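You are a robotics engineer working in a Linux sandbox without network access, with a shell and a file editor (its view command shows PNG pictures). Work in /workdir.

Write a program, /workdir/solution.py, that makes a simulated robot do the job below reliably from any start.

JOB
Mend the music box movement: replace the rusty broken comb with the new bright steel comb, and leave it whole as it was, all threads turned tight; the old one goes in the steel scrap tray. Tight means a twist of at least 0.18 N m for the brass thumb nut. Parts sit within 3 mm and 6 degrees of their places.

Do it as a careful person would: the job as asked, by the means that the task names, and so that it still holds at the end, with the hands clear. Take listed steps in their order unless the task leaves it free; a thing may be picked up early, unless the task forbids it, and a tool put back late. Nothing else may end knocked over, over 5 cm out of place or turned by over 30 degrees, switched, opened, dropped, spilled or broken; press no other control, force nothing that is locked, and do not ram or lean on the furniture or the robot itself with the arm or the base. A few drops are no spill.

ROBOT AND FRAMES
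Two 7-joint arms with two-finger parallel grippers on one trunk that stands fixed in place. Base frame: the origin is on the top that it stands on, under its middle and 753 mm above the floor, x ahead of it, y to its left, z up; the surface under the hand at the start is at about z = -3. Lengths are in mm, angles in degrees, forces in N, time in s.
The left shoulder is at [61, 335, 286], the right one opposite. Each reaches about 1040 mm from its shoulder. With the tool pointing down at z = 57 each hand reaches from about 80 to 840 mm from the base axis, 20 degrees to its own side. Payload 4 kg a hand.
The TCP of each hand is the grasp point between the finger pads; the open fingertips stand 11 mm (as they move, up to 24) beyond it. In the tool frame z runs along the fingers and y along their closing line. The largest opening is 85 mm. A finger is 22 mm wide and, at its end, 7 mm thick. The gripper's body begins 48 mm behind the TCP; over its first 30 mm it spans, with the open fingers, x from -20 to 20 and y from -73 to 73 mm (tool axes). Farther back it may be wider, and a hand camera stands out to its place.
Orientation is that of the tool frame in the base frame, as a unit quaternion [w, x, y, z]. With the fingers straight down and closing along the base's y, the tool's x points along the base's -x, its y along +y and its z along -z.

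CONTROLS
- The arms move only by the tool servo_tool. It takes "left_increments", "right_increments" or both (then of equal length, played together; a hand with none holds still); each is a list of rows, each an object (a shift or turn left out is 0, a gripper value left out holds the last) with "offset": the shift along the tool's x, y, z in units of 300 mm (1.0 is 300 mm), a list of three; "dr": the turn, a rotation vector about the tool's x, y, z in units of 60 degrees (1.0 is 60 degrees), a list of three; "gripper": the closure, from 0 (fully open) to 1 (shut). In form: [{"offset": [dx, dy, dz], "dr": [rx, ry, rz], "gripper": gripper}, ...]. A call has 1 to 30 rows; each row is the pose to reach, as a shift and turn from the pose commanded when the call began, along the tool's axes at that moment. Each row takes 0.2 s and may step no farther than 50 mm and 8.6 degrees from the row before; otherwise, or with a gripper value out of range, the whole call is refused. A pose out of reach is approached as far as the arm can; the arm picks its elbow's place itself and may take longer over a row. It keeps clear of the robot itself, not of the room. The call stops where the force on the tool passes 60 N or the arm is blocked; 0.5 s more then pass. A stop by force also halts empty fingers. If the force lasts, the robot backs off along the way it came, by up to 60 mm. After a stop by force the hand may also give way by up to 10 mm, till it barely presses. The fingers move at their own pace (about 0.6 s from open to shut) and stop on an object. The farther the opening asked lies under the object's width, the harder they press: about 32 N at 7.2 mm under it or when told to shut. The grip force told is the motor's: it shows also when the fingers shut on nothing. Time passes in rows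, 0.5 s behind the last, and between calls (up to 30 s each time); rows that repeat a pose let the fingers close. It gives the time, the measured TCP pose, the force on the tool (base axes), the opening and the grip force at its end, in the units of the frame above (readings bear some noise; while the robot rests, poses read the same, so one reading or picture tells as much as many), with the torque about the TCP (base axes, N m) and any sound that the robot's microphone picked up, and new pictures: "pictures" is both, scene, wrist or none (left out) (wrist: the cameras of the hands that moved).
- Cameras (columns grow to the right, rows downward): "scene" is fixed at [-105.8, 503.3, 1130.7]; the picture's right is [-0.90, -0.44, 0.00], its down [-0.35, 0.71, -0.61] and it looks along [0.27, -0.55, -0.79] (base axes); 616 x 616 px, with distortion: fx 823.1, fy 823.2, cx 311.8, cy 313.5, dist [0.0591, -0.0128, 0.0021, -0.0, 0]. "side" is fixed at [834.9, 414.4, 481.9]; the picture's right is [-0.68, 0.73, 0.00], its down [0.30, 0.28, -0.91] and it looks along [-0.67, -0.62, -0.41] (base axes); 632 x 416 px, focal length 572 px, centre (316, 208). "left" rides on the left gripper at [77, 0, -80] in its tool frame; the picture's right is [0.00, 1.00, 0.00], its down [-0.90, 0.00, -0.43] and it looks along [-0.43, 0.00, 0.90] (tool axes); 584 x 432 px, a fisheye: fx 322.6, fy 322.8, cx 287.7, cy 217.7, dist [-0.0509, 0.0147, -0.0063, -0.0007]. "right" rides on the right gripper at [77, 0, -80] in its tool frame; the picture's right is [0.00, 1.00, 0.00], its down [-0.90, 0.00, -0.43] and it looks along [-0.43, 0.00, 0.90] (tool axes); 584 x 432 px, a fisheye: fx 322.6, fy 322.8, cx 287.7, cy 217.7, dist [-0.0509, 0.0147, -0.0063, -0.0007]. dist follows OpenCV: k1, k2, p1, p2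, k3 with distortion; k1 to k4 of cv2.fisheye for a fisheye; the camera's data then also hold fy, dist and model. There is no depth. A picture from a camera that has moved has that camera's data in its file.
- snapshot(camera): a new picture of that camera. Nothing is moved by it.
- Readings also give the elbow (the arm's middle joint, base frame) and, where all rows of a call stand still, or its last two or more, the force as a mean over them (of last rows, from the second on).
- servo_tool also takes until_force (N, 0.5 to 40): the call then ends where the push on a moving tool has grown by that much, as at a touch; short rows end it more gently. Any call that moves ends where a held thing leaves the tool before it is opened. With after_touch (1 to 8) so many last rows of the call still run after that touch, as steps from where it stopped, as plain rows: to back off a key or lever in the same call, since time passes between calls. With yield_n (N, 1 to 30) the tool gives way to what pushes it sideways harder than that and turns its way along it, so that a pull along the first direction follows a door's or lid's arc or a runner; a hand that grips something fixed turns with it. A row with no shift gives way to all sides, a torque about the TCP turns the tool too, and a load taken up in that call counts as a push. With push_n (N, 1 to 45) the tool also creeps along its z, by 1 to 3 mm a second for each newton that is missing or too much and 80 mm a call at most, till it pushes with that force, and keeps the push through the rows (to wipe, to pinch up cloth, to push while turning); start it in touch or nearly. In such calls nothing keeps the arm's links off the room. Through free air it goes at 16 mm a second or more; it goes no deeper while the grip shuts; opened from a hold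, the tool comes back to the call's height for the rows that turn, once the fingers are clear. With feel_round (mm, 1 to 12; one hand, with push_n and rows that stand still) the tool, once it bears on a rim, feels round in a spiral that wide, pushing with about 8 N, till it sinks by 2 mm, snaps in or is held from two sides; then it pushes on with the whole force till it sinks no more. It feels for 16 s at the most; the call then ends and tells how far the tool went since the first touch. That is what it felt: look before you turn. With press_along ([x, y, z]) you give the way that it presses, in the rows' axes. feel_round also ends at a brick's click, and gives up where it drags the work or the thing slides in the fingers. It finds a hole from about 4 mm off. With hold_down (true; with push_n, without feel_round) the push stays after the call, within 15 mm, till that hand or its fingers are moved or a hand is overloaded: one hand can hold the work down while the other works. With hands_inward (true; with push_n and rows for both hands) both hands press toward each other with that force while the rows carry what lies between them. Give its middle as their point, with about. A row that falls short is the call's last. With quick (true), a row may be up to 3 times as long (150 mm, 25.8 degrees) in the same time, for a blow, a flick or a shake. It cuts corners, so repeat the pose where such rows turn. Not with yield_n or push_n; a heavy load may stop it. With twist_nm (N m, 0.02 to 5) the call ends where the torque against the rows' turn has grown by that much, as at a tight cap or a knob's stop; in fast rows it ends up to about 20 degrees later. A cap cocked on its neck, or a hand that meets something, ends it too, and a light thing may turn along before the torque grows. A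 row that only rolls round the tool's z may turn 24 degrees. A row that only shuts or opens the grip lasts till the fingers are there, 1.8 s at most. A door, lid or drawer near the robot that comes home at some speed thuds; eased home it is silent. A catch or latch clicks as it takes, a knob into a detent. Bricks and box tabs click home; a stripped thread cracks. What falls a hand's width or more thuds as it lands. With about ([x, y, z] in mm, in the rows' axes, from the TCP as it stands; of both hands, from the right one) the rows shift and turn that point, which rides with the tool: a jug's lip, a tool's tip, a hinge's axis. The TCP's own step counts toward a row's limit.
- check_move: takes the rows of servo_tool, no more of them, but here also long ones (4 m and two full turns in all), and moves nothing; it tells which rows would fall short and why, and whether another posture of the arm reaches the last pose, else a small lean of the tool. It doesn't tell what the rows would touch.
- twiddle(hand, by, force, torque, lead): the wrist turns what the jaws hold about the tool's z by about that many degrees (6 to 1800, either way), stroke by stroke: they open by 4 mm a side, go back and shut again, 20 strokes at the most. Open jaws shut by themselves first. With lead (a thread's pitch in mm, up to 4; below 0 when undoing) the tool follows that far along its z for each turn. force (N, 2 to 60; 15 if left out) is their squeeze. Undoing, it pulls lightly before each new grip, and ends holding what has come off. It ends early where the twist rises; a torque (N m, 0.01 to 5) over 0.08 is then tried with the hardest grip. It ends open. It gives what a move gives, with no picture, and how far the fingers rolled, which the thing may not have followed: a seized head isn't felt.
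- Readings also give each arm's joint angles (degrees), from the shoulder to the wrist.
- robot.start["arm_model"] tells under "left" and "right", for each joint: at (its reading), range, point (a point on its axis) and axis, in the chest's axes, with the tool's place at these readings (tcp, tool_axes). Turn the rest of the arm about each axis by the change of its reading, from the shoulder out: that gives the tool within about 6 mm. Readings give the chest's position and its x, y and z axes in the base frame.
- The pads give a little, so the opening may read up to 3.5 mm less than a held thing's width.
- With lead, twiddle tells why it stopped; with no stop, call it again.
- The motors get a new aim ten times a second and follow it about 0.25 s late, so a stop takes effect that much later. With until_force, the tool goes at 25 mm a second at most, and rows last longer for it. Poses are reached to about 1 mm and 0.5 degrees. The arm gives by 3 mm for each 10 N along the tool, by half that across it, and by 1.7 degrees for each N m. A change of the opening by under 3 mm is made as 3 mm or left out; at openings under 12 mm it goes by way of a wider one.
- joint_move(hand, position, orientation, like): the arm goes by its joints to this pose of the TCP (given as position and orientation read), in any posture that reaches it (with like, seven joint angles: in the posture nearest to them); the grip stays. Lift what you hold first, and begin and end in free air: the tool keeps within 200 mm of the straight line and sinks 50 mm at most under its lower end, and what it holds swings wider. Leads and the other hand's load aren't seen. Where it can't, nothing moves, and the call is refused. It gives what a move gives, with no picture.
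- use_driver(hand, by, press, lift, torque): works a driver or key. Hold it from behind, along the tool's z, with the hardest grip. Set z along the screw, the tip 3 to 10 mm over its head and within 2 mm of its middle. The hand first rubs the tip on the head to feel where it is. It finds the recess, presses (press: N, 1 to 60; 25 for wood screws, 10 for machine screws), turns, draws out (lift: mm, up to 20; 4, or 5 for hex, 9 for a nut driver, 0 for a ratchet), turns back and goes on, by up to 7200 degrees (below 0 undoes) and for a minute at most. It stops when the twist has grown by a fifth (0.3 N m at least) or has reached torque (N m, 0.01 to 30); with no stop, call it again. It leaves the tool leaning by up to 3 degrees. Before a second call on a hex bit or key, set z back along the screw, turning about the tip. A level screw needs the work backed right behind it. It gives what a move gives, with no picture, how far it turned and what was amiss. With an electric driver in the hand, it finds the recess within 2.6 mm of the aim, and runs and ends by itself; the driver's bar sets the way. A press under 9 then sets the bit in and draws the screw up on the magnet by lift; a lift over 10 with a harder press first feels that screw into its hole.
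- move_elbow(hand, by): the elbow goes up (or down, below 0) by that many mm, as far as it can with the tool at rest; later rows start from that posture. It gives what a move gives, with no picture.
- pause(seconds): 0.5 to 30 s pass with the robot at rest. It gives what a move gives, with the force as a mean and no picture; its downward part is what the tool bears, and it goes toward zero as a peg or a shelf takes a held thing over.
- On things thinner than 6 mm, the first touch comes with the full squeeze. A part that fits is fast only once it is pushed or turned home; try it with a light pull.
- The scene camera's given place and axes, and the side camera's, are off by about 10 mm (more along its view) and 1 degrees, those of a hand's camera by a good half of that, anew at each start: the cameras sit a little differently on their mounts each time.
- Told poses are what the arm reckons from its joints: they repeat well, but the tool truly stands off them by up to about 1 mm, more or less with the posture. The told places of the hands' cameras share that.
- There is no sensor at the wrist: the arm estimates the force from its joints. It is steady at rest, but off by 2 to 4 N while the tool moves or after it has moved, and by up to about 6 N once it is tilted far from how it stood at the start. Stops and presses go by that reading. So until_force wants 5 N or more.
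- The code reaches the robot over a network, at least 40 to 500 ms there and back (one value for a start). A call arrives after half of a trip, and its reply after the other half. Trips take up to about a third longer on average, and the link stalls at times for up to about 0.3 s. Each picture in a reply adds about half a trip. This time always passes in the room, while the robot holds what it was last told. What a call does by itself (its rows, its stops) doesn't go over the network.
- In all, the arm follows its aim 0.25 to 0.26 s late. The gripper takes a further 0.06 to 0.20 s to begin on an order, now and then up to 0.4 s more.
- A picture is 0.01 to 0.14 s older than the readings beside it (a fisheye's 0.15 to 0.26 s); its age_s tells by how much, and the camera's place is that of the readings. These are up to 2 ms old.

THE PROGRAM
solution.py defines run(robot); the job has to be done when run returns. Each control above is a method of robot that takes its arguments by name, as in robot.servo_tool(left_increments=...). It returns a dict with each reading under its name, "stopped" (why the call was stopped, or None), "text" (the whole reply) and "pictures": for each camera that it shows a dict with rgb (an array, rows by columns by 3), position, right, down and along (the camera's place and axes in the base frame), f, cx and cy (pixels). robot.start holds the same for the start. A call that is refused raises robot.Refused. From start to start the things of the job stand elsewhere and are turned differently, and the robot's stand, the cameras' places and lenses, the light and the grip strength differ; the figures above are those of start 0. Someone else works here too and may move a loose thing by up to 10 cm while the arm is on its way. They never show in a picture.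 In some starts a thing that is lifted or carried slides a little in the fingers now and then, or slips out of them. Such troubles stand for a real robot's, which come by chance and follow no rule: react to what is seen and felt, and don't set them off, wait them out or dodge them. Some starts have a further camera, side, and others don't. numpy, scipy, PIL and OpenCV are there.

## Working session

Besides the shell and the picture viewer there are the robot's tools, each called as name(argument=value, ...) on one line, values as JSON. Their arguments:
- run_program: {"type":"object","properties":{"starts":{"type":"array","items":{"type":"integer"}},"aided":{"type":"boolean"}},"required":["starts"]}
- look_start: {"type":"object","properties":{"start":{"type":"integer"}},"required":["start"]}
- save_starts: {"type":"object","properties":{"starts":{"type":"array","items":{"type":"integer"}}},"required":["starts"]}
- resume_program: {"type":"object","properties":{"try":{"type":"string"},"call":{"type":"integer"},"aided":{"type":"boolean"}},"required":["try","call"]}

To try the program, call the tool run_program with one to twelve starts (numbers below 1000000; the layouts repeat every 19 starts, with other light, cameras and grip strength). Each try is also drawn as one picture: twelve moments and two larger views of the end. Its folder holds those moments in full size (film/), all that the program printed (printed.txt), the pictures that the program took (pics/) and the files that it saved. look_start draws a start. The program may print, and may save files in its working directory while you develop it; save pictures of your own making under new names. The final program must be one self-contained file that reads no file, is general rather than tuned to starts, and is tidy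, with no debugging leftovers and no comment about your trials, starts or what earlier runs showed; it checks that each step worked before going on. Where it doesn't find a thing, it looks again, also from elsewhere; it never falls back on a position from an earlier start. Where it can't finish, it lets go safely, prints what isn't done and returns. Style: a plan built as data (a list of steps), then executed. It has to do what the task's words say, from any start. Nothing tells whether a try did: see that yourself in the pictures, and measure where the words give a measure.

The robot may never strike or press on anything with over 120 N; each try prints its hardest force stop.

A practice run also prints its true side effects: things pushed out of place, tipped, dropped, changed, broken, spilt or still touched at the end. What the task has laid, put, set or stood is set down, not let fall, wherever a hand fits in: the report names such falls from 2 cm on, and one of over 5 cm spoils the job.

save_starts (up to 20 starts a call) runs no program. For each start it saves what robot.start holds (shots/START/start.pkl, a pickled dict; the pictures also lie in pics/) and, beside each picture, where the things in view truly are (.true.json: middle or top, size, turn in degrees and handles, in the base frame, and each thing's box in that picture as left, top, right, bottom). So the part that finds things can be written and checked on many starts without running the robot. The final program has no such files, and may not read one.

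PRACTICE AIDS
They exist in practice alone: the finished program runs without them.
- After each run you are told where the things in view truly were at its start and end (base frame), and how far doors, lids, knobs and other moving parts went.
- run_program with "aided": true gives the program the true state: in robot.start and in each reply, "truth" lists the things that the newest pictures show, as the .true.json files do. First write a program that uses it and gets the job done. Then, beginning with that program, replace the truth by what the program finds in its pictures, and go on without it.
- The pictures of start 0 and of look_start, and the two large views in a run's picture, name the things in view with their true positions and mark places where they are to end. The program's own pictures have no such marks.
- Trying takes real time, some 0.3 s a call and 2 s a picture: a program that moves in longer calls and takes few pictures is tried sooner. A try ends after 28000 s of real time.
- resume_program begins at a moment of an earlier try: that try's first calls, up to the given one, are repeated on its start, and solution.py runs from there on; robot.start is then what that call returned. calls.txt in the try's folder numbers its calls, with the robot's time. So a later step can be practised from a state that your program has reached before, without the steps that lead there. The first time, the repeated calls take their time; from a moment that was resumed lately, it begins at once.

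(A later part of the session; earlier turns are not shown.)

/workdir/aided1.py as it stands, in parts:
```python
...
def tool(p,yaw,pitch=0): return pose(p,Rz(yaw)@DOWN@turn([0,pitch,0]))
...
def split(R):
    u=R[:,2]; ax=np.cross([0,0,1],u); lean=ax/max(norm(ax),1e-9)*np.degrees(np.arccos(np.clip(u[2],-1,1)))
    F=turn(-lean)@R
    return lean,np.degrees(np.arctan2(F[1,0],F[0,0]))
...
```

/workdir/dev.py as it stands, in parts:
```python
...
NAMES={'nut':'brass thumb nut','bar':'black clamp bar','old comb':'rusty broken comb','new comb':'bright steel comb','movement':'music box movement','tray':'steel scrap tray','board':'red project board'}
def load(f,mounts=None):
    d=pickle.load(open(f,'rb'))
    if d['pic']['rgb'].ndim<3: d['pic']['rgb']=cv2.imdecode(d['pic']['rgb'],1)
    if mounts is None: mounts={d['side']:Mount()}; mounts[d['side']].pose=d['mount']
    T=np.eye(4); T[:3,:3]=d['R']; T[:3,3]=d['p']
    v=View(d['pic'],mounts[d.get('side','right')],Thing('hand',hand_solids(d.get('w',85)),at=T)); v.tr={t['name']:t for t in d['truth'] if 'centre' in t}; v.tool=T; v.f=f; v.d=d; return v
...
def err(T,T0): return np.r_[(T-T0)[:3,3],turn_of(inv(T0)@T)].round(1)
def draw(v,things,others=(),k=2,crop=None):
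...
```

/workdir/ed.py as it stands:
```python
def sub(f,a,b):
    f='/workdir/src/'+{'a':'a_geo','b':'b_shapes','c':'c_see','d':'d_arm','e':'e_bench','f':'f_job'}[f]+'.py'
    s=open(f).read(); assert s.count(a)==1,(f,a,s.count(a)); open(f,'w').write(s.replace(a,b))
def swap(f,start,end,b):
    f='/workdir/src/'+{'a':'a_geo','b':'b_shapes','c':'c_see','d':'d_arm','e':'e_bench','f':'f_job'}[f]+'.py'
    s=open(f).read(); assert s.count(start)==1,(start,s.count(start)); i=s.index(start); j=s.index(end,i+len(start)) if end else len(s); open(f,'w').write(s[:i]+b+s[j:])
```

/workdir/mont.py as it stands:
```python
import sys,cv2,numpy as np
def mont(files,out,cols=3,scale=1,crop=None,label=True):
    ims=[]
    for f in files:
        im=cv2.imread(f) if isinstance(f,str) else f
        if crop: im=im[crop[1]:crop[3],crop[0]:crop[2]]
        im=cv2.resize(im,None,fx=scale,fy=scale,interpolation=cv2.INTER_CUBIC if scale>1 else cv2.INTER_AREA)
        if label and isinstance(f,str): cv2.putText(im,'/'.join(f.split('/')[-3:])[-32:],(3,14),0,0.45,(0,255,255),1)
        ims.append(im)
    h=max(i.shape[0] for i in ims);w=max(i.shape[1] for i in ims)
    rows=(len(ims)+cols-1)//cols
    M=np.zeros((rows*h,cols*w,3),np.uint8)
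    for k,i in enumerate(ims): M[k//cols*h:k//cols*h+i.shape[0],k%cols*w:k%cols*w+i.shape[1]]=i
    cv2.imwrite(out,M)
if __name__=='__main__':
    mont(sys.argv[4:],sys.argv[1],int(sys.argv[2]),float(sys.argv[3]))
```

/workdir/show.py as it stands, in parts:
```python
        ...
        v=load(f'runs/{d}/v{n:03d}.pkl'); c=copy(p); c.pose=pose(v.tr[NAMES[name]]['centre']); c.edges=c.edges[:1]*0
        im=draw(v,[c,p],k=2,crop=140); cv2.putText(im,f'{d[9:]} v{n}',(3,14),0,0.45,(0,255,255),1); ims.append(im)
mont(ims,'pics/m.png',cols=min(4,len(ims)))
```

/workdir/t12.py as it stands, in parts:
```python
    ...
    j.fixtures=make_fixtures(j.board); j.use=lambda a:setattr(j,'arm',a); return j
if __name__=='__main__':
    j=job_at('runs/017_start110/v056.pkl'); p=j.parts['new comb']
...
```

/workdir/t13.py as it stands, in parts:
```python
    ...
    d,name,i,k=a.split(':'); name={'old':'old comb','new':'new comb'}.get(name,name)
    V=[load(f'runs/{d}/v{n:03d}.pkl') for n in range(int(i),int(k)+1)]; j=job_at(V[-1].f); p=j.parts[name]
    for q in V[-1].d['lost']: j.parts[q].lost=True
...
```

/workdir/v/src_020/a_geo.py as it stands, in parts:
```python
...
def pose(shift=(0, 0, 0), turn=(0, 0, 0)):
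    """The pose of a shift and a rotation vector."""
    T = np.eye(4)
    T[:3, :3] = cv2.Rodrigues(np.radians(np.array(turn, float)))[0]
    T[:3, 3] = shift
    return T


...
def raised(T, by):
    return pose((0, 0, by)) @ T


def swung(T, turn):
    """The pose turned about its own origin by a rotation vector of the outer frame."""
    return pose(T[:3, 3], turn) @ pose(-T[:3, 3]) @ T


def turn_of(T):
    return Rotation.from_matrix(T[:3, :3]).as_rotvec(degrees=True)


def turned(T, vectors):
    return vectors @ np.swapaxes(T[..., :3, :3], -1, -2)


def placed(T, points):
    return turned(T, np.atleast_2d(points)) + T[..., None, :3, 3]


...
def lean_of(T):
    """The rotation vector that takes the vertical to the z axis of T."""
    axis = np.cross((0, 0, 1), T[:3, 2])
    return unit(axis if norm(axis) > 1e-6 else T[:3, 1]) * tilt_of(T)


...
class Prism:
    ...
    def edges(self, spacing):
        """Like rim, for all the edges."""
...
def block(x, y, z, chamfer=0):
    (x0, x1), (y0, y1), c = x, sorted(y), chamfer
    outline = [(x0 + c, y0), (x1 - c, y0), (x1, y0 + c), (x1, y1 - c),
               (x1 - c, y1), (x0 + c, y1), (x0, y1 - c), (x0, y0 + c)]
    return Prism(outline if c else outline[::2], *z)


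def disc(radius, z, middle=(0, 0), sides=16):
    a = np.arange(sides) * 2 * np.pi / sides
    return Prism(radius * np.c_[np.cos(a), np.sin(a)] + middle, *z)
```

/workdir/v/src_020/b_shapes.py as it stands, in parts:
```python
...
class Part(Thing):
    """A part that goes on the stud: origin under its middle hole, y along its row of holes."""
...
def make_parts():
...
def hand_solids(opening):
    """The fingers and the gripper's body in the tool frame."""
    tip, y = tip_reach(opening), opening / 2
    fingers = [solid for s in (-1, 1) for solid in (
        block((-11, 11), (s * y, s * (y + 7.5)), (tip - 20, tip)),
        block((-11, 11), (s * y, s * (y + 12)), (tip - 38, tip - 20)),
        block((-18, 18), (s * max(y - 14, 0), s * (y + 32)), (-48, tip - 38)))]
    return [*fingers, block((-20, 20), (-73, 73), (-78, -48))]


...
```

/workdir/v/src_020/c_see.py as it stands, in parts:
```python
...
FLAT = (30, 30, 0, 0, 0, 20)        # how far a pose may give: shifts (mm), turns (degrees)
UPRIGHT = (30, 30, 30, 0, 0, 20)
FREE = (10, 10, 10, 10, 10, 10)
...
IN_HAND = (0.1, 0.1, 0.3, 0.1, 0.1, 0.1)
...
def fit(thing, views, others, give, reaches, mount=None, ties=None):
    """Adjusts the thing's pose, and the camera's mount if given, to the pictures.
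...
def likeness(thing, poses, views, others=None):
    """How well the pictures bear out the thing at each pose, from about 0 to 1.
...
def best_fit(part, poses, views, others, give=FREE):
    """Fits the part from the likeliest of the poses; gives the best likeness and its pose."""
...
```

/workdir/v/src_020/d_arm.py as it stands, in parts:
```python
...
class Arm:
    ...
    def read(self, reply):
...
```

View /workdir/pics/m.png

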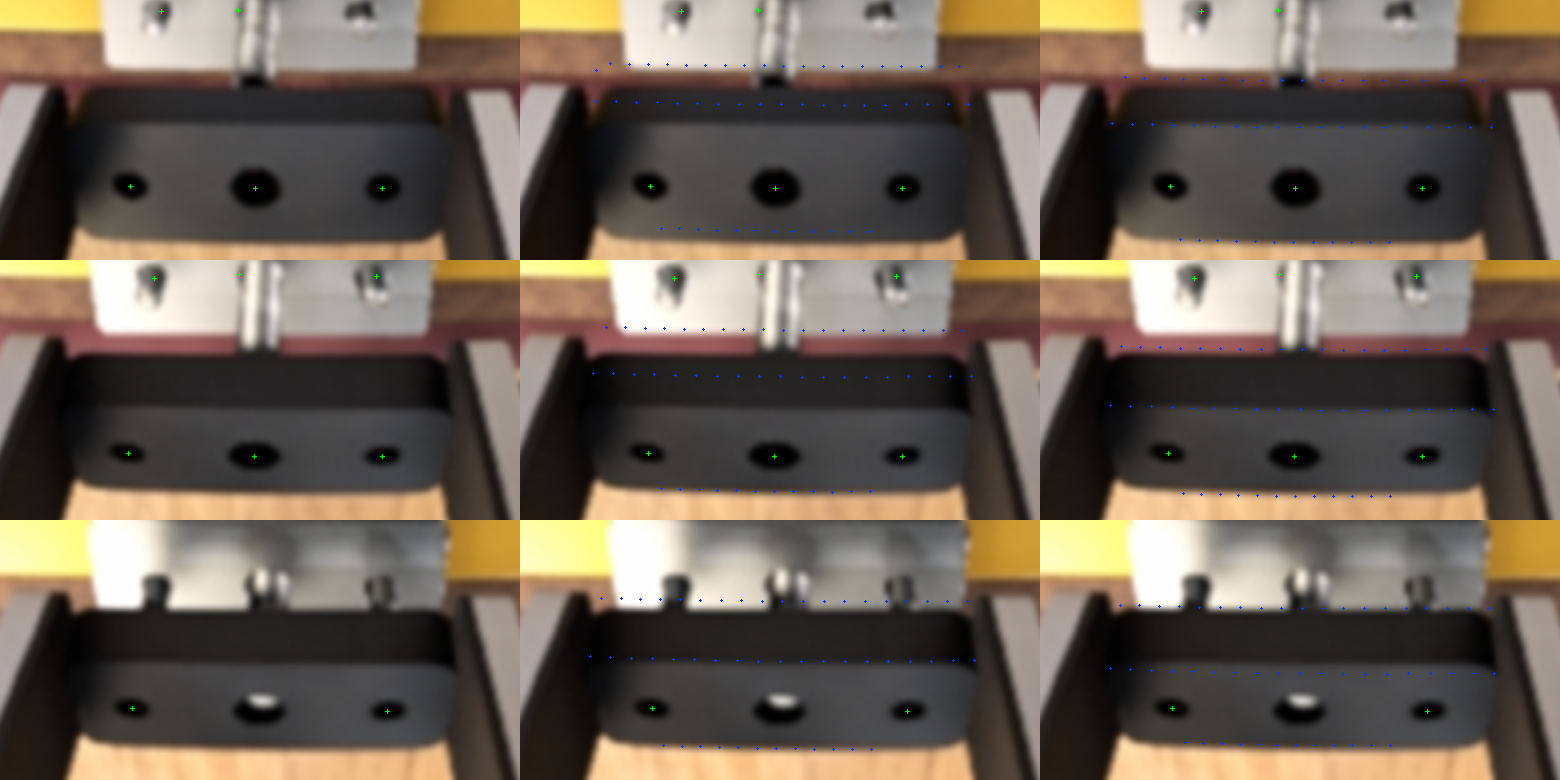

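```bash
cd /workdir && for d in runs/020_*; do echo "== $d $(grep calibrate $d/log.txt | sed -E 's/.*(L0.*) \(.*/\1/' | tr '\n' ' ')"; grep -E 'check_hold|feel_round' $d/log.txt | sed -E 's/ at\[.*t[0-9]+//; s/\(0s\)//; s/.*first touch: (\[[^]]*\]).*/FEEL \1/; s/^ *[0-9.]+ check_hold //; s/ +/ /g' | paste -sd' ' | sed -E 's/ (new comb|bar|nut) v/ >v/g' | cut -c1-700; done
cat > t16.py <<'E'
from dev import *
d='runs/020_start215'
V={n:load(f'{d}/v{n:03d}.pkl') for n in range(57,64)}
p={q.name:q for q in make_parts()}['bar']
for n in (59,60,61): print(n,V[n].d['poses']['bar'][:3,3], V[n].tool[:3,3], V[n].d['poses']['movement'][2,3])
T0=V[59].d['poses']['bar']
for ns in ((57,58),(57,),(58,),(59,),(60,),(57,58,59,60)):
  for g in (FLAT,UPRIGHT,FREE):
    p.pose=T0; vs=[V[n] for n in ns]; fit(p,vs,[],g,(4,2.5,1.5)); print(ns,g,p.pose[:3,3],lean_of(p.pose),'%.2f'%likeness(p,p.pose,vs,[]))
for n in (61,62,63):
  v=V[n]; h=V[61].d['hold']
  for g in ((3,.5,3,.5,20,.5),):
    slid=[v.tool@pose((x,0,z))@swung(h,(0,pitch,0)) for x,z,pitch in product(range(-4,5),range(-4,7,2),range(-30,31,6))]
    sc,T=best_fit(p,slid,[v],[],g); print(n,sc,err(inv(v.tool)@T,h))
E
python t16.py
```

```text
== runs/020_start205 L0.87 mount [ 0.7 -2.5 -3.2] [-0.4  0.6 -0.1] L0.87 mount [-0.5  2.4  0.9] [-0.2 -0.2  0.5] 
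[ 0.4 0. 21.7] p0.0 >v55 [ 0.4 -0.1 22.1] p0.0 new comb L0.65  [ 0.4 -0.1 22.1] p0.0 >v56 [ 0.3 -0.1 22.8] p6.0 new comb L0.56  [ 0.3 0. 22.5] p0.0 >v65 [ 0.3 -0. 23.2] p-0.0 bar L0.80  [ 0.3 -0. 23.2] p-0.0 >v66 [ 0.3 -0. 23.2] p-0.0 bar L0.63  [-0. 0. 24.4] p0.0 >v73 [-0. -0.1 24.4] p0.0 nut L0.60  [-0. -0.1 24.4] p0.0 >v74 [-0.1 -0.1 25.1] p0.0 nut L0.76 
== runs/020_start208 L0.87 mount [ 2.5 -0.  -7.5] [-0.4  0.7  0.2] L0.88 mount [ 0.4 -0.5  9.3] [0.3 0.7 0.2] 
[-0.2 0. 24.3] p0.0 >v50 [-0.2 0. 23.3] p6.0 new comb L0.69  [-0.2 0. 23.3] p6.0 >v51 [-0.1 0. 25. ] p0.0 new comb L0.64  [-0.1 0. 25. ] p0.0 >v52 [-0.1 0. 25. ] p0.1 new comb L0.65  FEEL [-3.9, 1.5, -16.6] [-0.1 0. 25. ] p0.1 >v53 [-0.2 0.1 25.6] p0.1 new comb L0.60  [-0. 0. 22.1] p0.0 >v60 [ 0.1 -0.1 22.3] p0.0 bar L0.80  [ 0.1 -0.1 22.3] p0.0 >v61 [ 0.1 -0.1 22.6] p0.0 bar L0.57  [ 0.3 0. 25.8] p0.0 >v68 [ 0.4 -0.1 25.2] p0.0 nut L0.68  [ 0.4 -0.1 25.2] p0.0 >v69 [ 0.3 -0. 24.9] p0.0 nut L0.67 
== runs/020_start209 L0.87 mount [  4.    1.7 -18.3] [-0.2 -0.4  0.4] L0.87 mount [ 0.4  1.1 -4.8] [ 0.1  0.  -0. ] 
[ 0.2 0. 21.6] p0.0 >v57 [ 0.1 -0.2 21.3] p6.0 new comb L0.72  [ 0.1 -0.2 21.3] p6.0 >v58 [ 0. -0.3 21.2] p5.9 new comb L0.63  [-0.3 0. 22.4] p0.0 >v65 [-0.3 -0.1 23.1] p-0.0 bar L0.84  [-0.3 -0.1 23.1] p-0.0 >v66 [-0.3 -0.2 23. ] p-0.0 bar L0.75  [-0.3 -0.2 23. ] p-0.0 >v67 [-0.3 -0.1 22.4] p0.0 bar L0.66  [ 0.4 0. 24.8] p0.0 >v74 [ 0.4 0. 24.9] p0.0 nut L0.60  [ 0.4 0. 24.9] p0.0 >v75 [ 0.4 -0. 24.8] p0.0 nut L0.65 
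== runs/020_start210 L0.85 mount [-5.4  6.7 -1.7] [-0.3 -0.3 -0.1] L0.90 mount [-10.7  -1.4  -3.1] [-0.2 -0.2  0.3] 
[ 0.6 0. 22.2] p0.0 >v49 [ 0.6 -0. 22.1] p0.0 new comb L0.89  [ 0.6 -0. 22.1] p0.0 >v50 [ 0.6 -0. 22.4] p0.1 new comb L0.65  [ 0.5 0. 22.5] p0.0 >v57 [ 0.5 -0.1 22.6] p-0.0 bar L0.86  [ 0.5 -0.1 22.6] p-0.0 >v58 [ 0.5 -0.1 23.5] p-6.0 bar L0.71  [ 0.5 -0.1 23.5] p-6.0 >v59 [ 0.4 -0.1 22.5] p-0.0 bar L0.59  [ 0.5 0. 25.2] p0.0 >v66 [ 0.5 -0. 25.3] p0.0 nut L0.58  [ 0.5 -0. 25.3] p0.0 >v67 [ 0.5 -0. 24.3] p0.0 nut L0.74 
== runs/020_start211 L0.87 mount [-1.  -0.1  0.1] [-0.1  0.3  0.1] L0.82 mount [5.3 1.4 0.7] [-0.  -0.2  0.4] 
[ 0. 0. 22.] p0.0 >v49 [ 0. 0.1 22.2] p0.0 new comb L0.78  [ 0. 0.1 22.2] p0.0 >v50 [ 0.1 0.1 22.4] p0.0 new comb L0.63  [ 0.1 0. 24.1] p0.0 >v57 [ 0.1 -0.1 24. ] p0.0 bar L0.81  [ 0.1 -0.1 24. ] p0.0 >v58 [ 0.2 -0.1 24.3] p0.0 bar L0.61  [-0.1 0. 26.9] p0.0 >v65 [-0. 0. 27.1] p0.0 nut L0.76  [-0. 0. 27.1] p0.0 >v66 [ 0. 0. 26.4] p0.0 nut L0.78 
== runs/020_start212 L0.86 mount [-1.4 -5.6  4.1] [-0.8  0.4  0.4] L0.86 mount [ -5.7  -6.7 -12.3] [ 0.6  0.9 -0.4] 
[ 0.2 0. 22.3] p0.0 >v53 [ 0.2 -0.1 23.3] p-0.0 new comb L0.62  [ 0.2 -0.1 23.3] p-0.0 >v54 [ 0.1 -0. 23.6] p0.0 new comb L0.62  [ 0.1 -0. 23.6] p0.0 >v55 [ 0.1 -0. 23.5] p0.0 new comb L0.61  FEEL [1.6, 1.1, -34.0] [ 0.1 -0. 23.5] p0.0 >v56 [ 0.1 0. 18.7] p12.0 new comb L0.54  FEEL [-4.4, -1.9, -0.1] [ 0.1 0. 18.7] p12.0 >v57 [ 0.1 0.1 21.6] p6.0 new comb L0.55  [-0.2 0. 22.7] p0.0 >v64 [-0.2 -0.1 23. ] p-0.0 bar L0.87  [-0.2 -0.1 23. ] p-0.0 >v65 [-0.2 -0.1 23.8] p0.0 bar L0.63  [ 0.2 0. 27. ] p0.0 >v72 [ 0.2 0. 27.2] p0.0 nut L0.71  [ 0.2 0. 27.2] p0.0 >v73 [ 0.2 0.1 26.6] p0.0 nut L0.73 
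== runs/020_start213 L0.87 mount [-1.8 -1.5 -7.2] [-0.7  1.   0.1] L0.88 mount [-6.6  1.5  0.9] [-0.1 -0.2  0. ] 
[ 0.6 0. 21.3] p0.0 >v49 [ 0.5 -0.2 22.1] p0.0 new comb L0.61  [ 0.5 -0.2 22.1] p0.0 >v50 [ 0.6 -0.2 22.2] p0.0 new comb L0.56  [ 0.3 0. 22.2] p0.0 >v61 [ 0.3 -0.1 22.9] p-0.0 bar L0.88  [ 0.3 -0.1 22.9] p-0.0 >v62 [ 0.3 -0.1 23.1] p-0.0 bar L0.62  [ 0.1 0. 24.9] p0.0 >v69 [ 0. -0.1 25.7] p-0.0 nut L0.55  [ 0. -0.1 25.7] p-0.0 >v70 [ 0.1 -0.1 25. ] p0.0 nut L0.67 
== runs/020_start214 L0.86 mount [-0.3 -4.8 15.8] [-0.3  0.5  0.1] L0.84 mount [-4.8  2.3  1.5] [ 0.3  0.1 -0.4] 
[ 0.4 0. 23.6] p0.0 >v51 [ 0.3 -0.1 24.8] p-0.0 new comb L0.59  [ 0.3 -0.1 24.8] p-0.0 >v52 [ 0.3 0. 24.5] p0.0 new comb L0.61  [ 0.4 0. 22.3] p0.0 >v59 [ 0.4 0.1 22.9] p0.0 bar L0.79  [ 0.4 0.1 22.9] p0.0 >v60 [ 0.3 0. 22.4] p-0.0 bar L0.62  [ 0.2 0. 25.2] p0.0 >v67 [ 0.2 0. 21. ] p6.0 nut L0.56  [ 0.2 0. 21. ] p6.0 >v68 [ 0.2 0.1 26. ] p-6.0 nut L0.61  [ 0.2 0.1 26. ] p-6.0 >v69 [ 0.2 0.1 26.1] p-6.0 nut L0.61  FEEL [-1.0, 2.9, -7.6] [ 0.2 0.1 26.1] p-6.0 >v70 [ 0.2 0.1 25. ] p-0.0 nut L0.55 
== runs/020_start215 L0.84 mount [ 7.1  5.1 -2. ] [0.2 0.2 0.1] L0.82 mount [ 1.7  4.1 -4.1] [-0.1 -0.8  1.2] 
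[-0.2 0. 21.5] p0.0 >v51 [-0.3 -0.1 21.3] p-0.0 new comb L0.80  [-0.3 -0.1 21.3] p-0.0 >v52 [-0.3 -0.1 22. ] p-0.0 new comb L0.81  [-0.3 -0.1 22. ] p-0.0 >v53 [-0.4 -0.1 21.6] p-0.1 new comb L0.66  [-0.4 -0.1 21.6] p-0.1 >v54 [-0.5 -0.1 21.8] p-0.1 new comb L0.69  [ 0.7 0. 24.3] p0.0 >v61 [ 0.7 -0. 22. ] p-6.0 bar L0.75  [ 0.7 -0. 22. ] p-6.0 >v62 [ 0.7 -0. 20.1] p-18.0 bar L0.79  FEEL [5.0, 1.7, -6.3] [ 0.7 -0. 20.1] p-18.0 >v63 [ 0.7 -0. 20.1] p-24.0 bar L0.60  FEEL [0.7, -7.9, -0.3] [ 0.7 -0. 20.1] p-24.0 >v64 [ 0.7 -0. 20.1] p-18.0 bar L0.64  FEEL [-8.9, -1.4, -1.9] [ 0.7 -0. 20.1] p-18.0 >v65 [ 0.6 -0. 20. ] p-18.0 bar L0.61  FEEL [-1.9, 1.8, -6.6] [ 0.6 -0. 20. ] p-18.0 >v66 [ 0.6 0. 1
== runs/020_start216 L0.82 mount [-0.6  3.5 -2.6] [-0.4  0.   1.2] L0.87 mount [ 3.1  0.1 11.7] [ 0.   0.5 -0.5] 
[ 0.2 0. 22.1] p0.0 >v54 [ 0.2 -0. 22. ] p-0.0 new comb L0.78  [ 0.2 -0. 22. ] p-0.0 >v55 [ 0.2 -0.1 21.4] p-0.0 new comb L0.78  FEEL [-2.0, 1.7, -33.5] [ 0.2 -0.1 21.4] p-0.0 >v56 [ 0.2 -0.1 21.7] p-0.0 new comb L0.66  [-0.6 0. 22. ] p0.0 >v63 [-0.6 -0.1 26.1] p0.0 bar L0.80  [-0.6 -0.1 26.1] p0.0 >v64 [-0.6 -0.1 26.9] p0.0 bar L0.54  [ 0.6 0. 24.7] p0.0 >v77 [ 0.6 -0. 19.8] p6.0 nut L0.53  [ 0.6 -0. 19.8] p6.0 >v78 [ 0.5 -0.1 23.8] p6.0 nut L0.57 
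59 [160.07 139.8    1.03] [159.6 139.9  55. ] 3.099999999999987
60 [159.27 138.98   1.03] [159.7 138.7  43.1] 3.099999999999987
61 [210.04   2.26  87.43] [209.3   2.2 111.7] 3.099999999999987
(57, 58) (30, 30, 0, 0, 0, 20) [160.06 139.83   1.03] [-0. -0.  0.] 0.87
(57, 58) (30, 30, 30, 0, 0, 20) [160.04 139.84   1.04] [-0. -0.  0.] 0.87
(57, 58) (10, 10, 10, 10, 10, 10) [160.1  139.71   1.07] [-1.07 -0.95  0.  ] 0.87
(57,) (30, 30, 0, 0, 0, 20) [159.9  139.97   1.03] [-0. -0.  0.] 0.88
(57,) (30, 30, 30, 0, 0, 20) [159.34 140.73   2.82] [-0. -0.  0.] 0.88
(57,) (10, 10, 10, 10, 10, 10) [159.48 140.53   2.61] [-0.73 -0.75  0.  ] 0.88
(58,) (30, 30, 0, 0, 0, 20) [160.27 139.72   1.03] [-0. -0.  0.] 0.86
(58,) (30, 30, 30, 0, 0, 20) [160.68 140.51   2.73] [-0. -0.  0.] 0.86
(58,) (10, 10, 10, 10, 10, 10) [160.73 140.46   2.72] [-0.43 -0.48  0.  ] 0.86
(59,) (30, 30, 0, 0, 0, 20) [159.23 139.04   1.03] [-0. -0.  0.] 0.87
(59,) (30, 30, 30, 0, 0, 20) [159.18 140.41   3.46] [-0. -0.  0.] 0.87
(59,) (10, 10, 10, 10, 10, 10) [159.15 140.3    3.36] [-0.39  0.3   0.  ] 0.87
(60,) (30, 30, 0, 0, 0, 20) [159.04 139.71   1.03] [-0. -0.  0.] 0.88
(60,) (30, 30, 30, 0, 0, 20) [159.   140.88   3.01] [-0. -0.  0.] 0.88
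(60,) (10, 10, 10, 10, 10, 10) [159.04 140.73   2.92] [-0.76 -0.32  0.  ] 0.88
(57, 58, 59, 60) (30, 30, 0, 0, 0, 20) [159.63 139.74   1.03] [-0. -0.  0.] 0.83
(57, 58, 59, 60) (30, 30, 30, 0, 0, 20) [159.35 140.42   2.36] [-0. -0.  0.] 0.82
(57, 58, 59, 60) (10, 10, 10, 10, 10, 10) [159.62 140.14   2.14] [-1.08 -2.2   0.  ] 0.82
61 0.8488755789814927 [-4.7 -0.5  2.6  0.1 -0.2  0.2]
62 0.9087715230845552 [ -3.3  -0.7  -0.2   0.  -17.4   0.1]
63 0.770690701455432 [ -3.7  -0.2  -0.2   0.1 -17.4   0.1]
```

```bash
cd /workdir && cat > t10.py <<'E'
from dev import *
import re,sys
C={'nut':(0,0,7.5),'bar':(0,0,4.5)}
rows=[]
for d in sorted(sum([glob.glob(f'runs/{a}_*') for a in sys.argv[1:]],[])):
    last=None
    for n in map(int,re.findall(r'check_hold v(\d+)',open(d+'/log.txt').read())):
        first=last!=n-1; last=n
        if not first: continue
        v=load(f'{d}/v{n:03d}.pkl'); p={q.name:q for q in make_parts()}[v.d['load']]; hold=v.d['hold']; tool=v.tool
        p.pose=tool@hold; t=v.tr.get(NAMES[p.name]); c=C.get(p.name,(13.5,0,5.5))
        s='%-8s %-12s v%-3d '%(p.name,d[5:].replace('start',''),n)
        if t:
            bias=placed(v.d['poses']['movement'],(30,0,37))[0]-v.tr[NAMES['movement']]['centre']
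            s+='true %5.1f %5.1f t%-4s'%(*turned(inv(tool),t['centre']+bias-placed(p.pose,c)[0])[[0,2]],t.get('tilt'))
        else: s+=' '*22
        sc,T=best_fit(p,[p.pose],[v],[],IN_HAND); s+=' | tight L%.2f'%sc
        slid=[tool@pose((x,0,z))@swung(hold,(0,pitch,0)) for x,z,pitch in product(range(-7,8),range(-6,9,2),range(-18,19,6))]
        for give in ((3,.5,3,.5,10,.5),(3,.5,3,.5,0.3,.5)):
            sc,T=best_fit(p,slid if give[4]>1 else slid[3::7],[v],[],give); e=err(inv(tool)@T,hold); s+=' | %5.1f %5.1f p%5.1f L%.2f'%(e[0],e[2],turn_of(inv(tool)@T@inv(hold))[1],sc)
        rows.append(s)
print('\n'.join(sorted(rows)))
E
python t10.py 012 013 016 017 020
```

```text
bar      012_4        v52  true   0.0   1.3 t0    | tight L0.79 |  -0.9   1.1 p  0.1 L0.81 |  -1.0   1.2 p -0.0 L0.81
bar      012_6        v54  true   0.9   0.4 t1    | tight L0.81 |  -0.9   0.8 p -1.1 L0.83 |  -0.8   0.6 p -0.1 L0.82
bar      013_0        v60  true   0.0   2.0 t0    | tight L0.83 |  -0.7   2.7 p -0.8 L0.89 |  -0.3   2.3 p -0.0 L0.89
bar      013_1        v50  true  -0.6   0.4 t0    | tight L0.71 |  -2.6   1.8 p -1.9 L0.77 |  -1.7   1.0 p -0.1 L0.76
bar      013_17       v53  true  -0.2   0.4 t0    | tight L0.78 |  -0.9   0.5 p -0.8 L0.81 |  -0.9   0.7 p -0.1 L0.80
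bar      013_7        v50  true   0.5  -1.6 t0    | tight L0.78 |  -1.6   0.7 p  0.0 L0.79 |  -1.6   0.8 p  0.0 L0.79
bar      013_8        v56  true  -1.7   1.8 t0    | tight L0.83 |  -2.2   2.5 p  0.0 L0.88 |  -2.2   2.5 p -0.0 L0.88
bar      016_13       v61  true   2.2   1.1 t0    | tight L0.90 |   0.4   1.1 p -0.7 L0.91 |   0.7   0.9 p -0.0 L0.90
bar      016_3        v68  true  -0.8   2.4 t0    | tight L0.85 |  -2.0   2.9 p  0.1 L0.89 |  -2.0   2.9 p  0.0 L0.89
bar      016_5        v60  true  -0.6   0.9 t0    | tight L0.86 |  -0.4   0.7 p  0.3 L0.88 |  -0.9   1.2 p -0.0 L0.88
bar      016_7        v69  true  -1.5  -0.4 t0    | tight L0.79 |  -2.3   2.5 p -1.5 L0.81 |  -1.7   1.9 p -0.1 L0.80
bar      017_104      v58  true   0.9   0.5 t0    | tight L0.87 |  -0.4   1.2 p -0.7 L0.87 |  -0.1   1.1 p -0.0 L0.87
bar      017_105      v62  true   0.1  -0.0 t0    | tight L0.79 |  -1.7   2.1 p -0.7 L0.82 |  -1.3   1.7 p -0.1 L0.82
bar      017_106      v58  true   0.2   0.3 t0    | tight L0.86 |  -0.7   1.4 p -1.2 L0.88 |   0.2   0.3 p -0.0 L0.88
bar      017_107      v62  true   0.2   0.2 t1    | tight L0.89 |  -0.6   1.9 p -0.9 L0.90 |  -0.3   1.7 p -0.1 L0.90
bar      017_109      v59  true   0.2  -0.7 t0    | tight L0.92 |  -0.4   0.2 p -0.4 L0.93 |  -0.4   0.2 p -0.0 L0.93
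bar      017_97       v57  true  -0.1   1.1 t0    | tight L0.81 |  -1.0   1.3 p  0.4 L0.83 |  -0.9   1.1 p  0.0 L0.83
bar      020_205      v65                         | tight L0.80 |  -0.3   0.9 p -0.1 L0.80 |  -0.2   0.9 p -0.0 L0.80
bar      020_208      v60                         | tight L0.80 |  -0.6   1.1 p -0.7 L0.80 |  -0.2   0.7 p -0.0 L0.80
bar      020_209      v65                         | tight L0.84 |   0.1   0.4 p -0.2 L0.88 |   0.3   0.3 p -0.0 L0.88
bar      020_210      v57                         | tight L0.86 |  -0.7   1.0 p -0.2 L0.89 |  -0.6   1.0 p -0.0 L0.89
bar      020_211      v57                         | tight L0.81 |  -0.3   0.0 p -1.3 L0.82 |  -0.1   0.0 p -0.1 L0.82
bar      020_212      v64                         | tight L0.87 |  -0.8   1.1 p -0.3 L0.88 |  -0.7   1.0 p -0.0 L0.88
bar      020_213      v61                         | tight L0.88 |  -0.1   0.8 p  0.1 L0.90 |   0.0   0.6 p  0.0 L0.90
bar      020_214      v59                         | tight L0.79 |  -1.0   1.5 p -0.9 L0.81 |  -0.6   1.2 p -0.1 L0.81
bar      020_215      v61                         | tight L0.29 |  -4.6   2.5 p  0.2 L0.85 |  -4.7   2.6 p  0.0 L0.85
bar      020_216      v63                         | tight L0.17 |   0.4   3.5 p -0.3 L0.82 |   0.6   3.3 p -0.0 L0.82
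new comb 012_4        v48  true   0.3   0.7 t1    | tight L0.66 |  -0.5   0.1 p -1.4 L0.71 |  -0.0  -0.2 p -0.4 L0.70
new comb 012_6        v50  true  -0.3  -0.8 t1    | tight L0.79 |  -1.4  -0.4 p -0.5 L0.86 |  -1.0  -0.8 p -0.1 L0.86
new comb 013_0        v56  true   0.1   0.5 t0    | tight L0.42 |  -0.3  -0.1 p -2.0 L0.67 |   0.9  -1.1 p -0.1 L0.61
new comb 013_1        v46  true   0.3   2.5 t1    | tight L0.71 |  -0.5   1.7 p -2.3 L0.79 |   0.1   1.5 p -0.0 L0.70
new comb 013_17       v49  true   0.2   0.5 t1    | tight L0.59 |  -0.5   0.1 p -1.6 L0.73 |   0.1  -0.2 p -0.3 L0.66
new comb 013_7        v46  true   1.5   0.1 t1    | tight L0.83 |  -0.4   0.6 p -1.6 L0.87 |   0.3   0.0 p -0.1 L0.85
new comb 013_8        v49  true  -0.7   0.9 t1    | tight L0.59 |  -0.8  -0.0 p -2.2 L0.72 |   0.3  -1.0 p -0.2 L0.63
new comb 016_13       v53  true   1.1   1.4 t0    | tight L0.79 |   0.7   0.6 p -3.0 L0.89 |   1.1   0.8 p -0.1 L0.83
new comb 016_3        v59  true  -1.6   0.6 t1    | tight L0.72 |  -1.8   1.7 p -2.4 L0.82 |  -0.4   0.5 p -0.3 L0.78
new comb 016_5        v49  true  -1.3   0.9 t1    | tight L0.65 |  -0.7   1.0 p -0.9 L0.68 |  -0.3   0.8 p -0.1 L0.66
new comb 016_7        v61  true   0.4   0.1 t0    | tight L0.80 |  -1.2  -0.3 p -5.2 L0.88 |  -1.2   1.0 p -0.1 L0.82
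new comb 017_104      v49  true  -0.7   1.7 t0    | tight L0.77 |  -0.7   1.1 p -0.5 L0.79 |  -0.5   0.9 p -0.2 L0.79
new comb 017_105      v53  true   0.7  -0.5 t0    | tight L0.60 |  -0.2  -0.3 p -1.2 L0.68 |   0.3  -0.7 p -0.2 L0.66
new comb 017_106      v49  true  -0.4   1.7 t0    | tight L0.83 |  -1.9   2.1 p -4.4 L0.86 |  -1.1   2.2 p  0.1 L0.83
new comb 017_107      v49  true  -0.3   0.3 t0    | tight L0.66 |   0.3  -0.7 p -2.8 L0.76 |   0.7  -0.7 p -0.2 L0.73
new comb 017_109      v51  true   1.2   0.2 t1    | tight L0.88 |  -0.3   1.2 p -0.2 L0.89 |  -0.1   0.9 p -0.0 L0.89
new comb 017_97       v49  true   0.1   0.6 t0    | tight L0.81 |  -0.5   0.0 p -2.5 L0.87 |  -0.1   0.1 p -0.1 L0.82
new comb 020_205      v55                         | tight L0.63 |  -1.1   1.0 p -2.2 L0.70 |  -0.0   0.1 p -0.2 L0.67
new comb 020_208      v50                         | tight L0.60 |   0.0   0.3 p -1.4 L0.71 |   0.5   0.1 p -0.3 L0.68
new comb 020_209      v57                         | tight L0.19 |  -0.3   0.3 p -4.6 L0.74 |   2.8  -2.4 p -0.1 L0.56
new comb 020_210      v49                         | tight L0.89 |  -0.5   0.4 p -1.1 L0.91 |   0.1  -0.2 p -0.1 L0.90
new comb 020_211      v49                         | tight L0.78 |  -0.9   0.8 p -2.4 L0.88 |   0.4  -0.3 p -0.2 L0.81
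new comb 020_212      v53                         | tight L0.60 |  -2.7   3.2 p -3.9 L0.72 |  -0.3   1.2 p -0.2 L0.63
new comb 020_213      v49                         | tight L0.60 |  -0.7   1.3 p -1.8 L0.70 |   0.1   0.7 p -0.1 L0.67
new comb 020_214      v51                         | tight L0.59 |   0.1   0.7 p -1.6 L0.69 |  -0.2   1.1 p -0.1 L0.61
new comb 020_215      v51                         | tight L0.80 |  -2.1   0.9 p -5.6 L0.89 |  -1.4   1.3 p -0.3 L0.85
new comb 020_216      v54                         | tight L0.78 |  -2.3   2.6 p -1.2 L0.83 |  -1.8   2.3 p  0.0 L0.81
nut      012_4        v60  true   0.1  -0.2 t0    | tight L0.72 |  -1.8   2.1 p -2.0 L0.74 |  -1.5   2.5 p -0.0 L0.76
nut      012_6        v60  true   0.1   0.5 t0    | tight L0.50 |   1.5  -4.1 p -4.4 L0.62 |  -4.4   7.3 p -0.0 L0.49
nut      013_0        v64  true  -0.9   3.0 t0    | tight L0.49 |  -3.8   4.8 p -1.5 L0.72 |  -3.7   5.1 p -0.0 L0.72
nut      013_1        v54  true  -1.6   2.1 t0    | tight L0.58 |  -0.9   2.1 p  0.5 L0.64 |  -3.2   4.6 p -0.1 L0.57
nut      013_17       v57  true  -0.2  -0.7 t0    | tight L0.64 |  -1.6   0.7 p -2.7 L0.68 |  -1.1   1.1 p -0.1 L0.68
nut      013_7        v56  true  -0.1  -0.2 t1    | tight L0.69 |  -1.7   1.9 p -2.5 L0.73 |  -1.3   2.2 p -0.0 L0.73
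nut      013_8        v60  true  -2.2  -0.1 t0    | tight L0.17 |  -3.6   1.6 p -2.9 L0.55 |  -2.6   1.3 p -0.0 L0.57
nut      016_13       v69  true  -0.4   1.1 t0    | tight L0.62 |  -2.1   2.5 p -1.7 L0.66 |  -2.3   3.6 p -0.0 L0.67
nut      016_3        v77  true  -1.8   1.4 t0    | tight L0.59 |  -3.3   3.4 p -2.5 L0.64 |  -3.1   3.9 p -0.0 L0.66
nut      016_5        v68  true  -0.8   0.2 t0    | tight L0.52 |  -2.7   1.4 p -3.3 L0.59 |  -4.0   4.2 p -0.0 L0.62
nut      016_7        v78  true  -0.0  -0.0 t0    | tight L0.61 |  -3.6   3.3 p -3.1 L0.77 |  -2.5   3.1 p -0.0 L0.76
nut      017_104      v66  true   0.3   0.2 t0    | tight L0.63 |  -2.2   2.0 p -1.8 L0.65 |  -1.9   2.3 p -0.0 L0.65
nut      017_105      v70  true  -0.5   2.1 t0    | tight L0.55 |  -3.2   4.0 p -1.2 L0.65 |  -3.2   4.3 p -0.0 L0.65
nut      017_106      v66  true  -2.5   0.6 t0    | tight L0.59 |  -3.1   1.9 p -3.2 L0.75 |  -2.9   2.6 p -0.0 L0.72
nut      017_107      v71  true  -0.6   0.5 t0    | tight L0.59 |  -2.5   3.0 p -3.2 L0.57 |  -2.6   4.2 p -0.0 L0.60
nut      017_109      v69  true  -0.4   1.5 t0    | tight L0.60 |  -1.9   3.4 p -2.1 L0.65 |  -1.8   4.0 p -0.0 L0.66
nut      017_97       v65  true   0.3   0.5 t0    | tight L0.67 |   0.0   0.6 p -1.3 L0.63 |  -0.9   2.3 p -0.0 L0.65
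nut      020_205      v73                         | tight L0.60 |  -1.9   1.5 p -2.3 L0.67 |  -1.7   2.1 p -0.0 L0.67
nut      020_208      v68                         | tight L0.67 |  -1.9   2.2 p -0.1 L0.70 |  -1.9   2.2 p -0.1 L0.70
nut      020_209      v74                         | tight L0.60 |  -2.1   2.9 p -2.1 L0.68 |  -1.9   3.3 p -0.0 L0.69
nut      020_210      v66                         | tight L0.58 |  -0.4  -0.6 p -2.6 L0.63 |  -2.4   4.2 p -0.0 L0.65
nut      020_211      v65                         | tight L0.76 |  -1.6   1.9 p -1.6 L0.79 |  -0.5   0.9 p -0.0 L0.78
nut      020_212      v72                         | tight L0.71 |  -0.7   0.4 p -2.6 L0.69 |  -1.0   1.6 p -0.0 L0.67
nut      020_213      v69                         | tight L0.58 |  -2.3   2.7 p -3.0 L0.67 |  -2.1   3.3 p -0.0 L0.70
nut      020_214      v67                         | tight L0.46 |  -4.2   3.1 p -1.9 L0.72 |  -4.3   3.8 p -0.1 L0.73
nut      020_216      v77                         | tight L0.22 |   1.4  -6.5 p -4.4 L0.69 |  -3.3   3.2 p -0.0 L0.60
```

```bash
cd /workdir && cat > t15.py <<'E'
from dev import *
import sys
ims=[]
for a in sys.argv[1:]:
    d,*ns=a.split(':')
    for n in map(int,ns):
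        v=load(f'runs/{d}/v{n:03d}.pkl'); p={q.name:q for q in make_parts()}[v.d['load']]; p.pose=v.tool@v.d['hold']
        c=copy(p); c.edges=c.edges[:1]*0; c.pose=raised(p.pose,9)
        ims.append(draw(v,[c,p],k=3,crop=170)); cv2.putText(ims[-1],f'{d[9:]} v{n}',(3,14),0,0.45,(0,255,255),1)
mont(ims,'pics/m.png',cols=4)
E
python t15.py 020_start205:73 020_start211:65 020_start214:67 020_start216:77 012_start6:60 016_start7:78 017_start106:66 013_start8:60
```

```text
(no output)
```

View /workdir/pics/m.png

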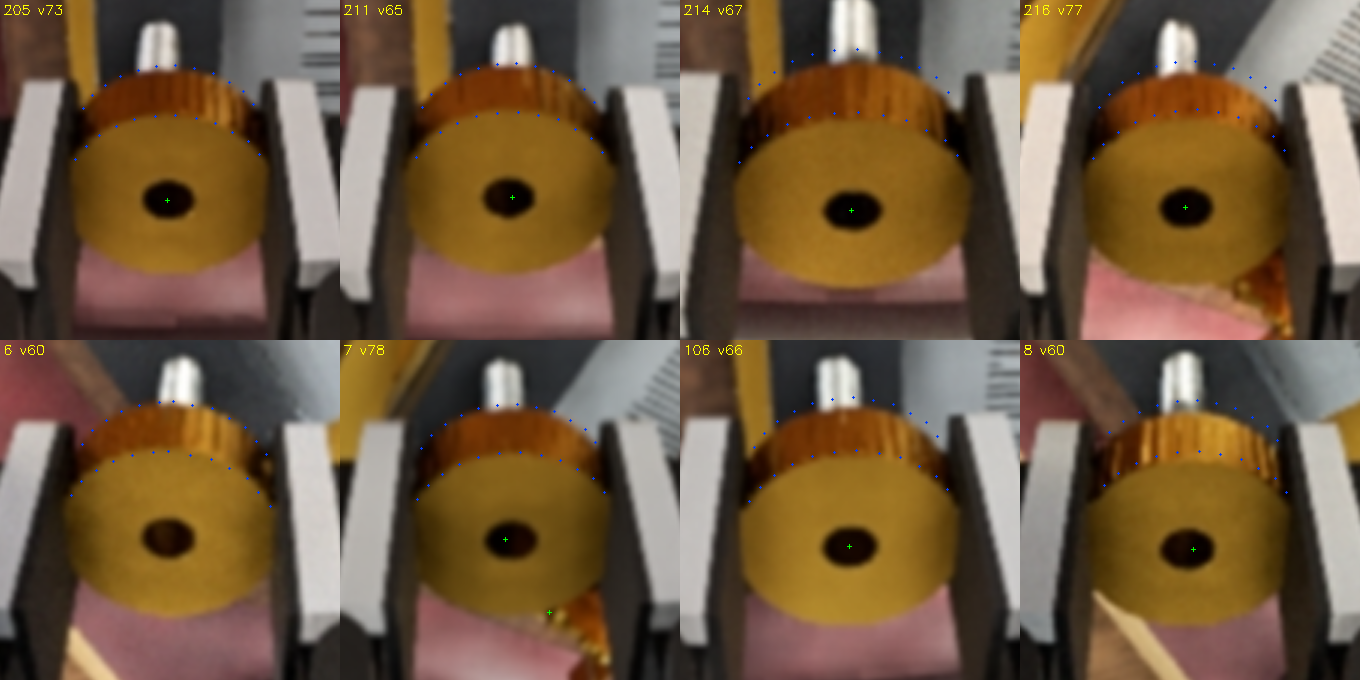

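```bash
cd /workdir && python - <<'E'
from ed import *
sub('b','(s * max(y - 14, 0), s * (y + 32))','(s * min(y, y / 2 + 7), s * (y + 32))')
E
cat > t17.py <<'E'
from dev import *
import re,sys
C={'nut':(0,0,7.5),'bar':(0,0,4.5)}
def data(first_only=True,runs=('012','013','016','017','020')):
    D={}
    for d in sorted(sum([glob.glob(f'runs/{a}_*') for a in runs],[])):
        last=None
        for n in map(int,re.findall(r'check_hold v(\d+)',open(d+'/log.txt').read())):
            first=last!=n-1; last=n
            if first_only and not first: continue
            v=load(f'{d}/v{n:03d}.pkl'); v.first=first; name=v.d['load']; t=v.tr.get(NAMES[name]); v.true=None; v.tag='%s v%d'%(d[5:].replace('start',''),n)
            if t:
                bias=placed(v.d['poses']['movement'],(30,0,37))[0]-v.tr[NAMES['movement']]['centre']
                v.true=turned(inv(v.tool),t['centre']+bias-placed(v.tool@v.d['hold'],C.get(name,(13.5,0,5.5)))[0])[[0,2]]
            D.setdefault(name,[]).append(v)
    return D
def test(label,p,vs):
    R=[]
    for v in vs:
        hold=v.d['hold']; tool=v.tool; p.pose=tool@hold
        slid=[tool@pose((x,0,z))@hold for x,z in product(range(-4,5),range(-2,5,2))]
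        sc,T=best_fit(p,slid,[v],[],(3,.5,3,.5,10,.5)); e=err(inv(tool)@T,hold); R.append((-.6*e[0]+.8*e[2],.8*e[0]+.6*e[2],turn_of(inv(tool)@T@inv(hold))[1],sc))
    R=np.array(R); m=np.median(R,0); print(label,'along/across/pitch/L median',m,'mad',1.48*np.median(abs(R-m),0)); return R
if __name__=='__main__':
    D=data()
    for k,vs in D.items():
        t=np.array([v.true for v in vs if v.true is not None])@[[-.6,.8],[.8,.6]]; print(k,'true along/across',np.median(t,0),t.std(0))
    P={q.name:q for q in make_parts()}
    def like(q,solids,holes): return Part(q.name,solids,holes,q.seat,q.grips,q.twins,q.warmth)
    row=(-16.5,0,16.5)
    for r,z in ((13.5,4),(13.25,4),(13,4),(13.25,4.5),(13,3.5)): test(f'nut {r} {z}',like(P['nut'],[disc(r,(z,15),sides=32),disc(8,(0,z))],[0]),D['nut'])
    test('nut now',P['nut'],D['nut'])
    for a,b in ((10,25),(9.8,24.8)): test(f'bar {a} {b}',like(P['bar'],[block((-a,a),(-b,b),(0,9),2)],row),D['bar'])
    for a,t,z in ((11,38,11),(11,37,11),(11,38,10.5),(11,38,10),(11,39,11),(10.8,38,11)): test(f'comb {a} {t} {z}',like(P['new comb'],[block((-a,a),(-26,26),(0,11)),block((a,t),(-25,25),(z-2,z))],row),D['new comb'])
E
python t17.py; python t15.py 020_start205:55 020_start208:50 020_start209:57 020_start210:49 020_start211:49 020_start212:53 020_start215:51 020_start216:54
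```

```text
new comb true along/across [0.4  0.42] [0.87 0.72]
bar true along/across [0.46 0.26] [1.03 0.84]
nut true along/across [ 0.75 -0.04] [1.03 0.76]
nut 13.5 4 along/across/pitch/L median [ 3.07 -0.33 -1.88  0.7 ] mad [1.39 0.28 0.35 0.04]
nut 13.25 4 along/across/pitch/L median [ 1.69 -0.43 -2.36  0.7 ] mad [0.95 0.4  0.46 0.03]
nut 13 4 along/across/pitch/L median [-0.   -0.24 -2.69  0.68] mad [1.05 0.31 0.35 0.03]
nut 13.25 4.5 along/across/pitch/L median [ 0.55 -0.15 -1.72  0.7 ] mad [1.3  0.44 0.55 0.03]
nut 13 3.5 along/across/pitch/L median [ 1.12 -0.52 -3.55  0.68] mad [0.73 0.44 0.43 0.02]
nut now along/across/pitch/L median [ 2.35 -0.32 -2.04  0.7 ] mad [0.99 0.36 0.31 0.04]
bar 10 25 along/across/pitch/L median [ 1.04  0.08 -0.09  0.86] mad [0.8  0.41 0.34 0.05]
bar 9.8 24.8 along/across/pitch/L median [ 0.28  0.02 -1.04  0.86] mad [1.01 0.38 0.48 0.06]
comb 11 38 11 along/across/pitch/L median [ 0.82 -0.08 -1.24  0.72] mad [0.8  0.38 0.97 0.04]
comb 11 37 11 along/across/pitch/L median [ 0.32 -0.22 -2.84  0.7 ] mad [1.04 0.27 1.66 0.06]
comb 11 38 10.5 along/across/pitch/L median [ 0.58 -0.1  -0.88  0.67] mad [0.62 0.33 0.7  0.04]
comb 11 38 10 along/across/pitch/L median [ 0.44 -0.06 -1.13  0.68] mad [0.59 0.47 1.13 0.04]
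comb 11 39 11 along/across/pitch/L median [ 1.18  0.02 -0.28  0.74] mad [0.59 0.38 1.17 0.05]
comb 10.8 38 11 along/across/pitch/L median [ 0.68 -0.12 -1.7   0.71] mad [0.86 0.44 1.29 0.05]
```

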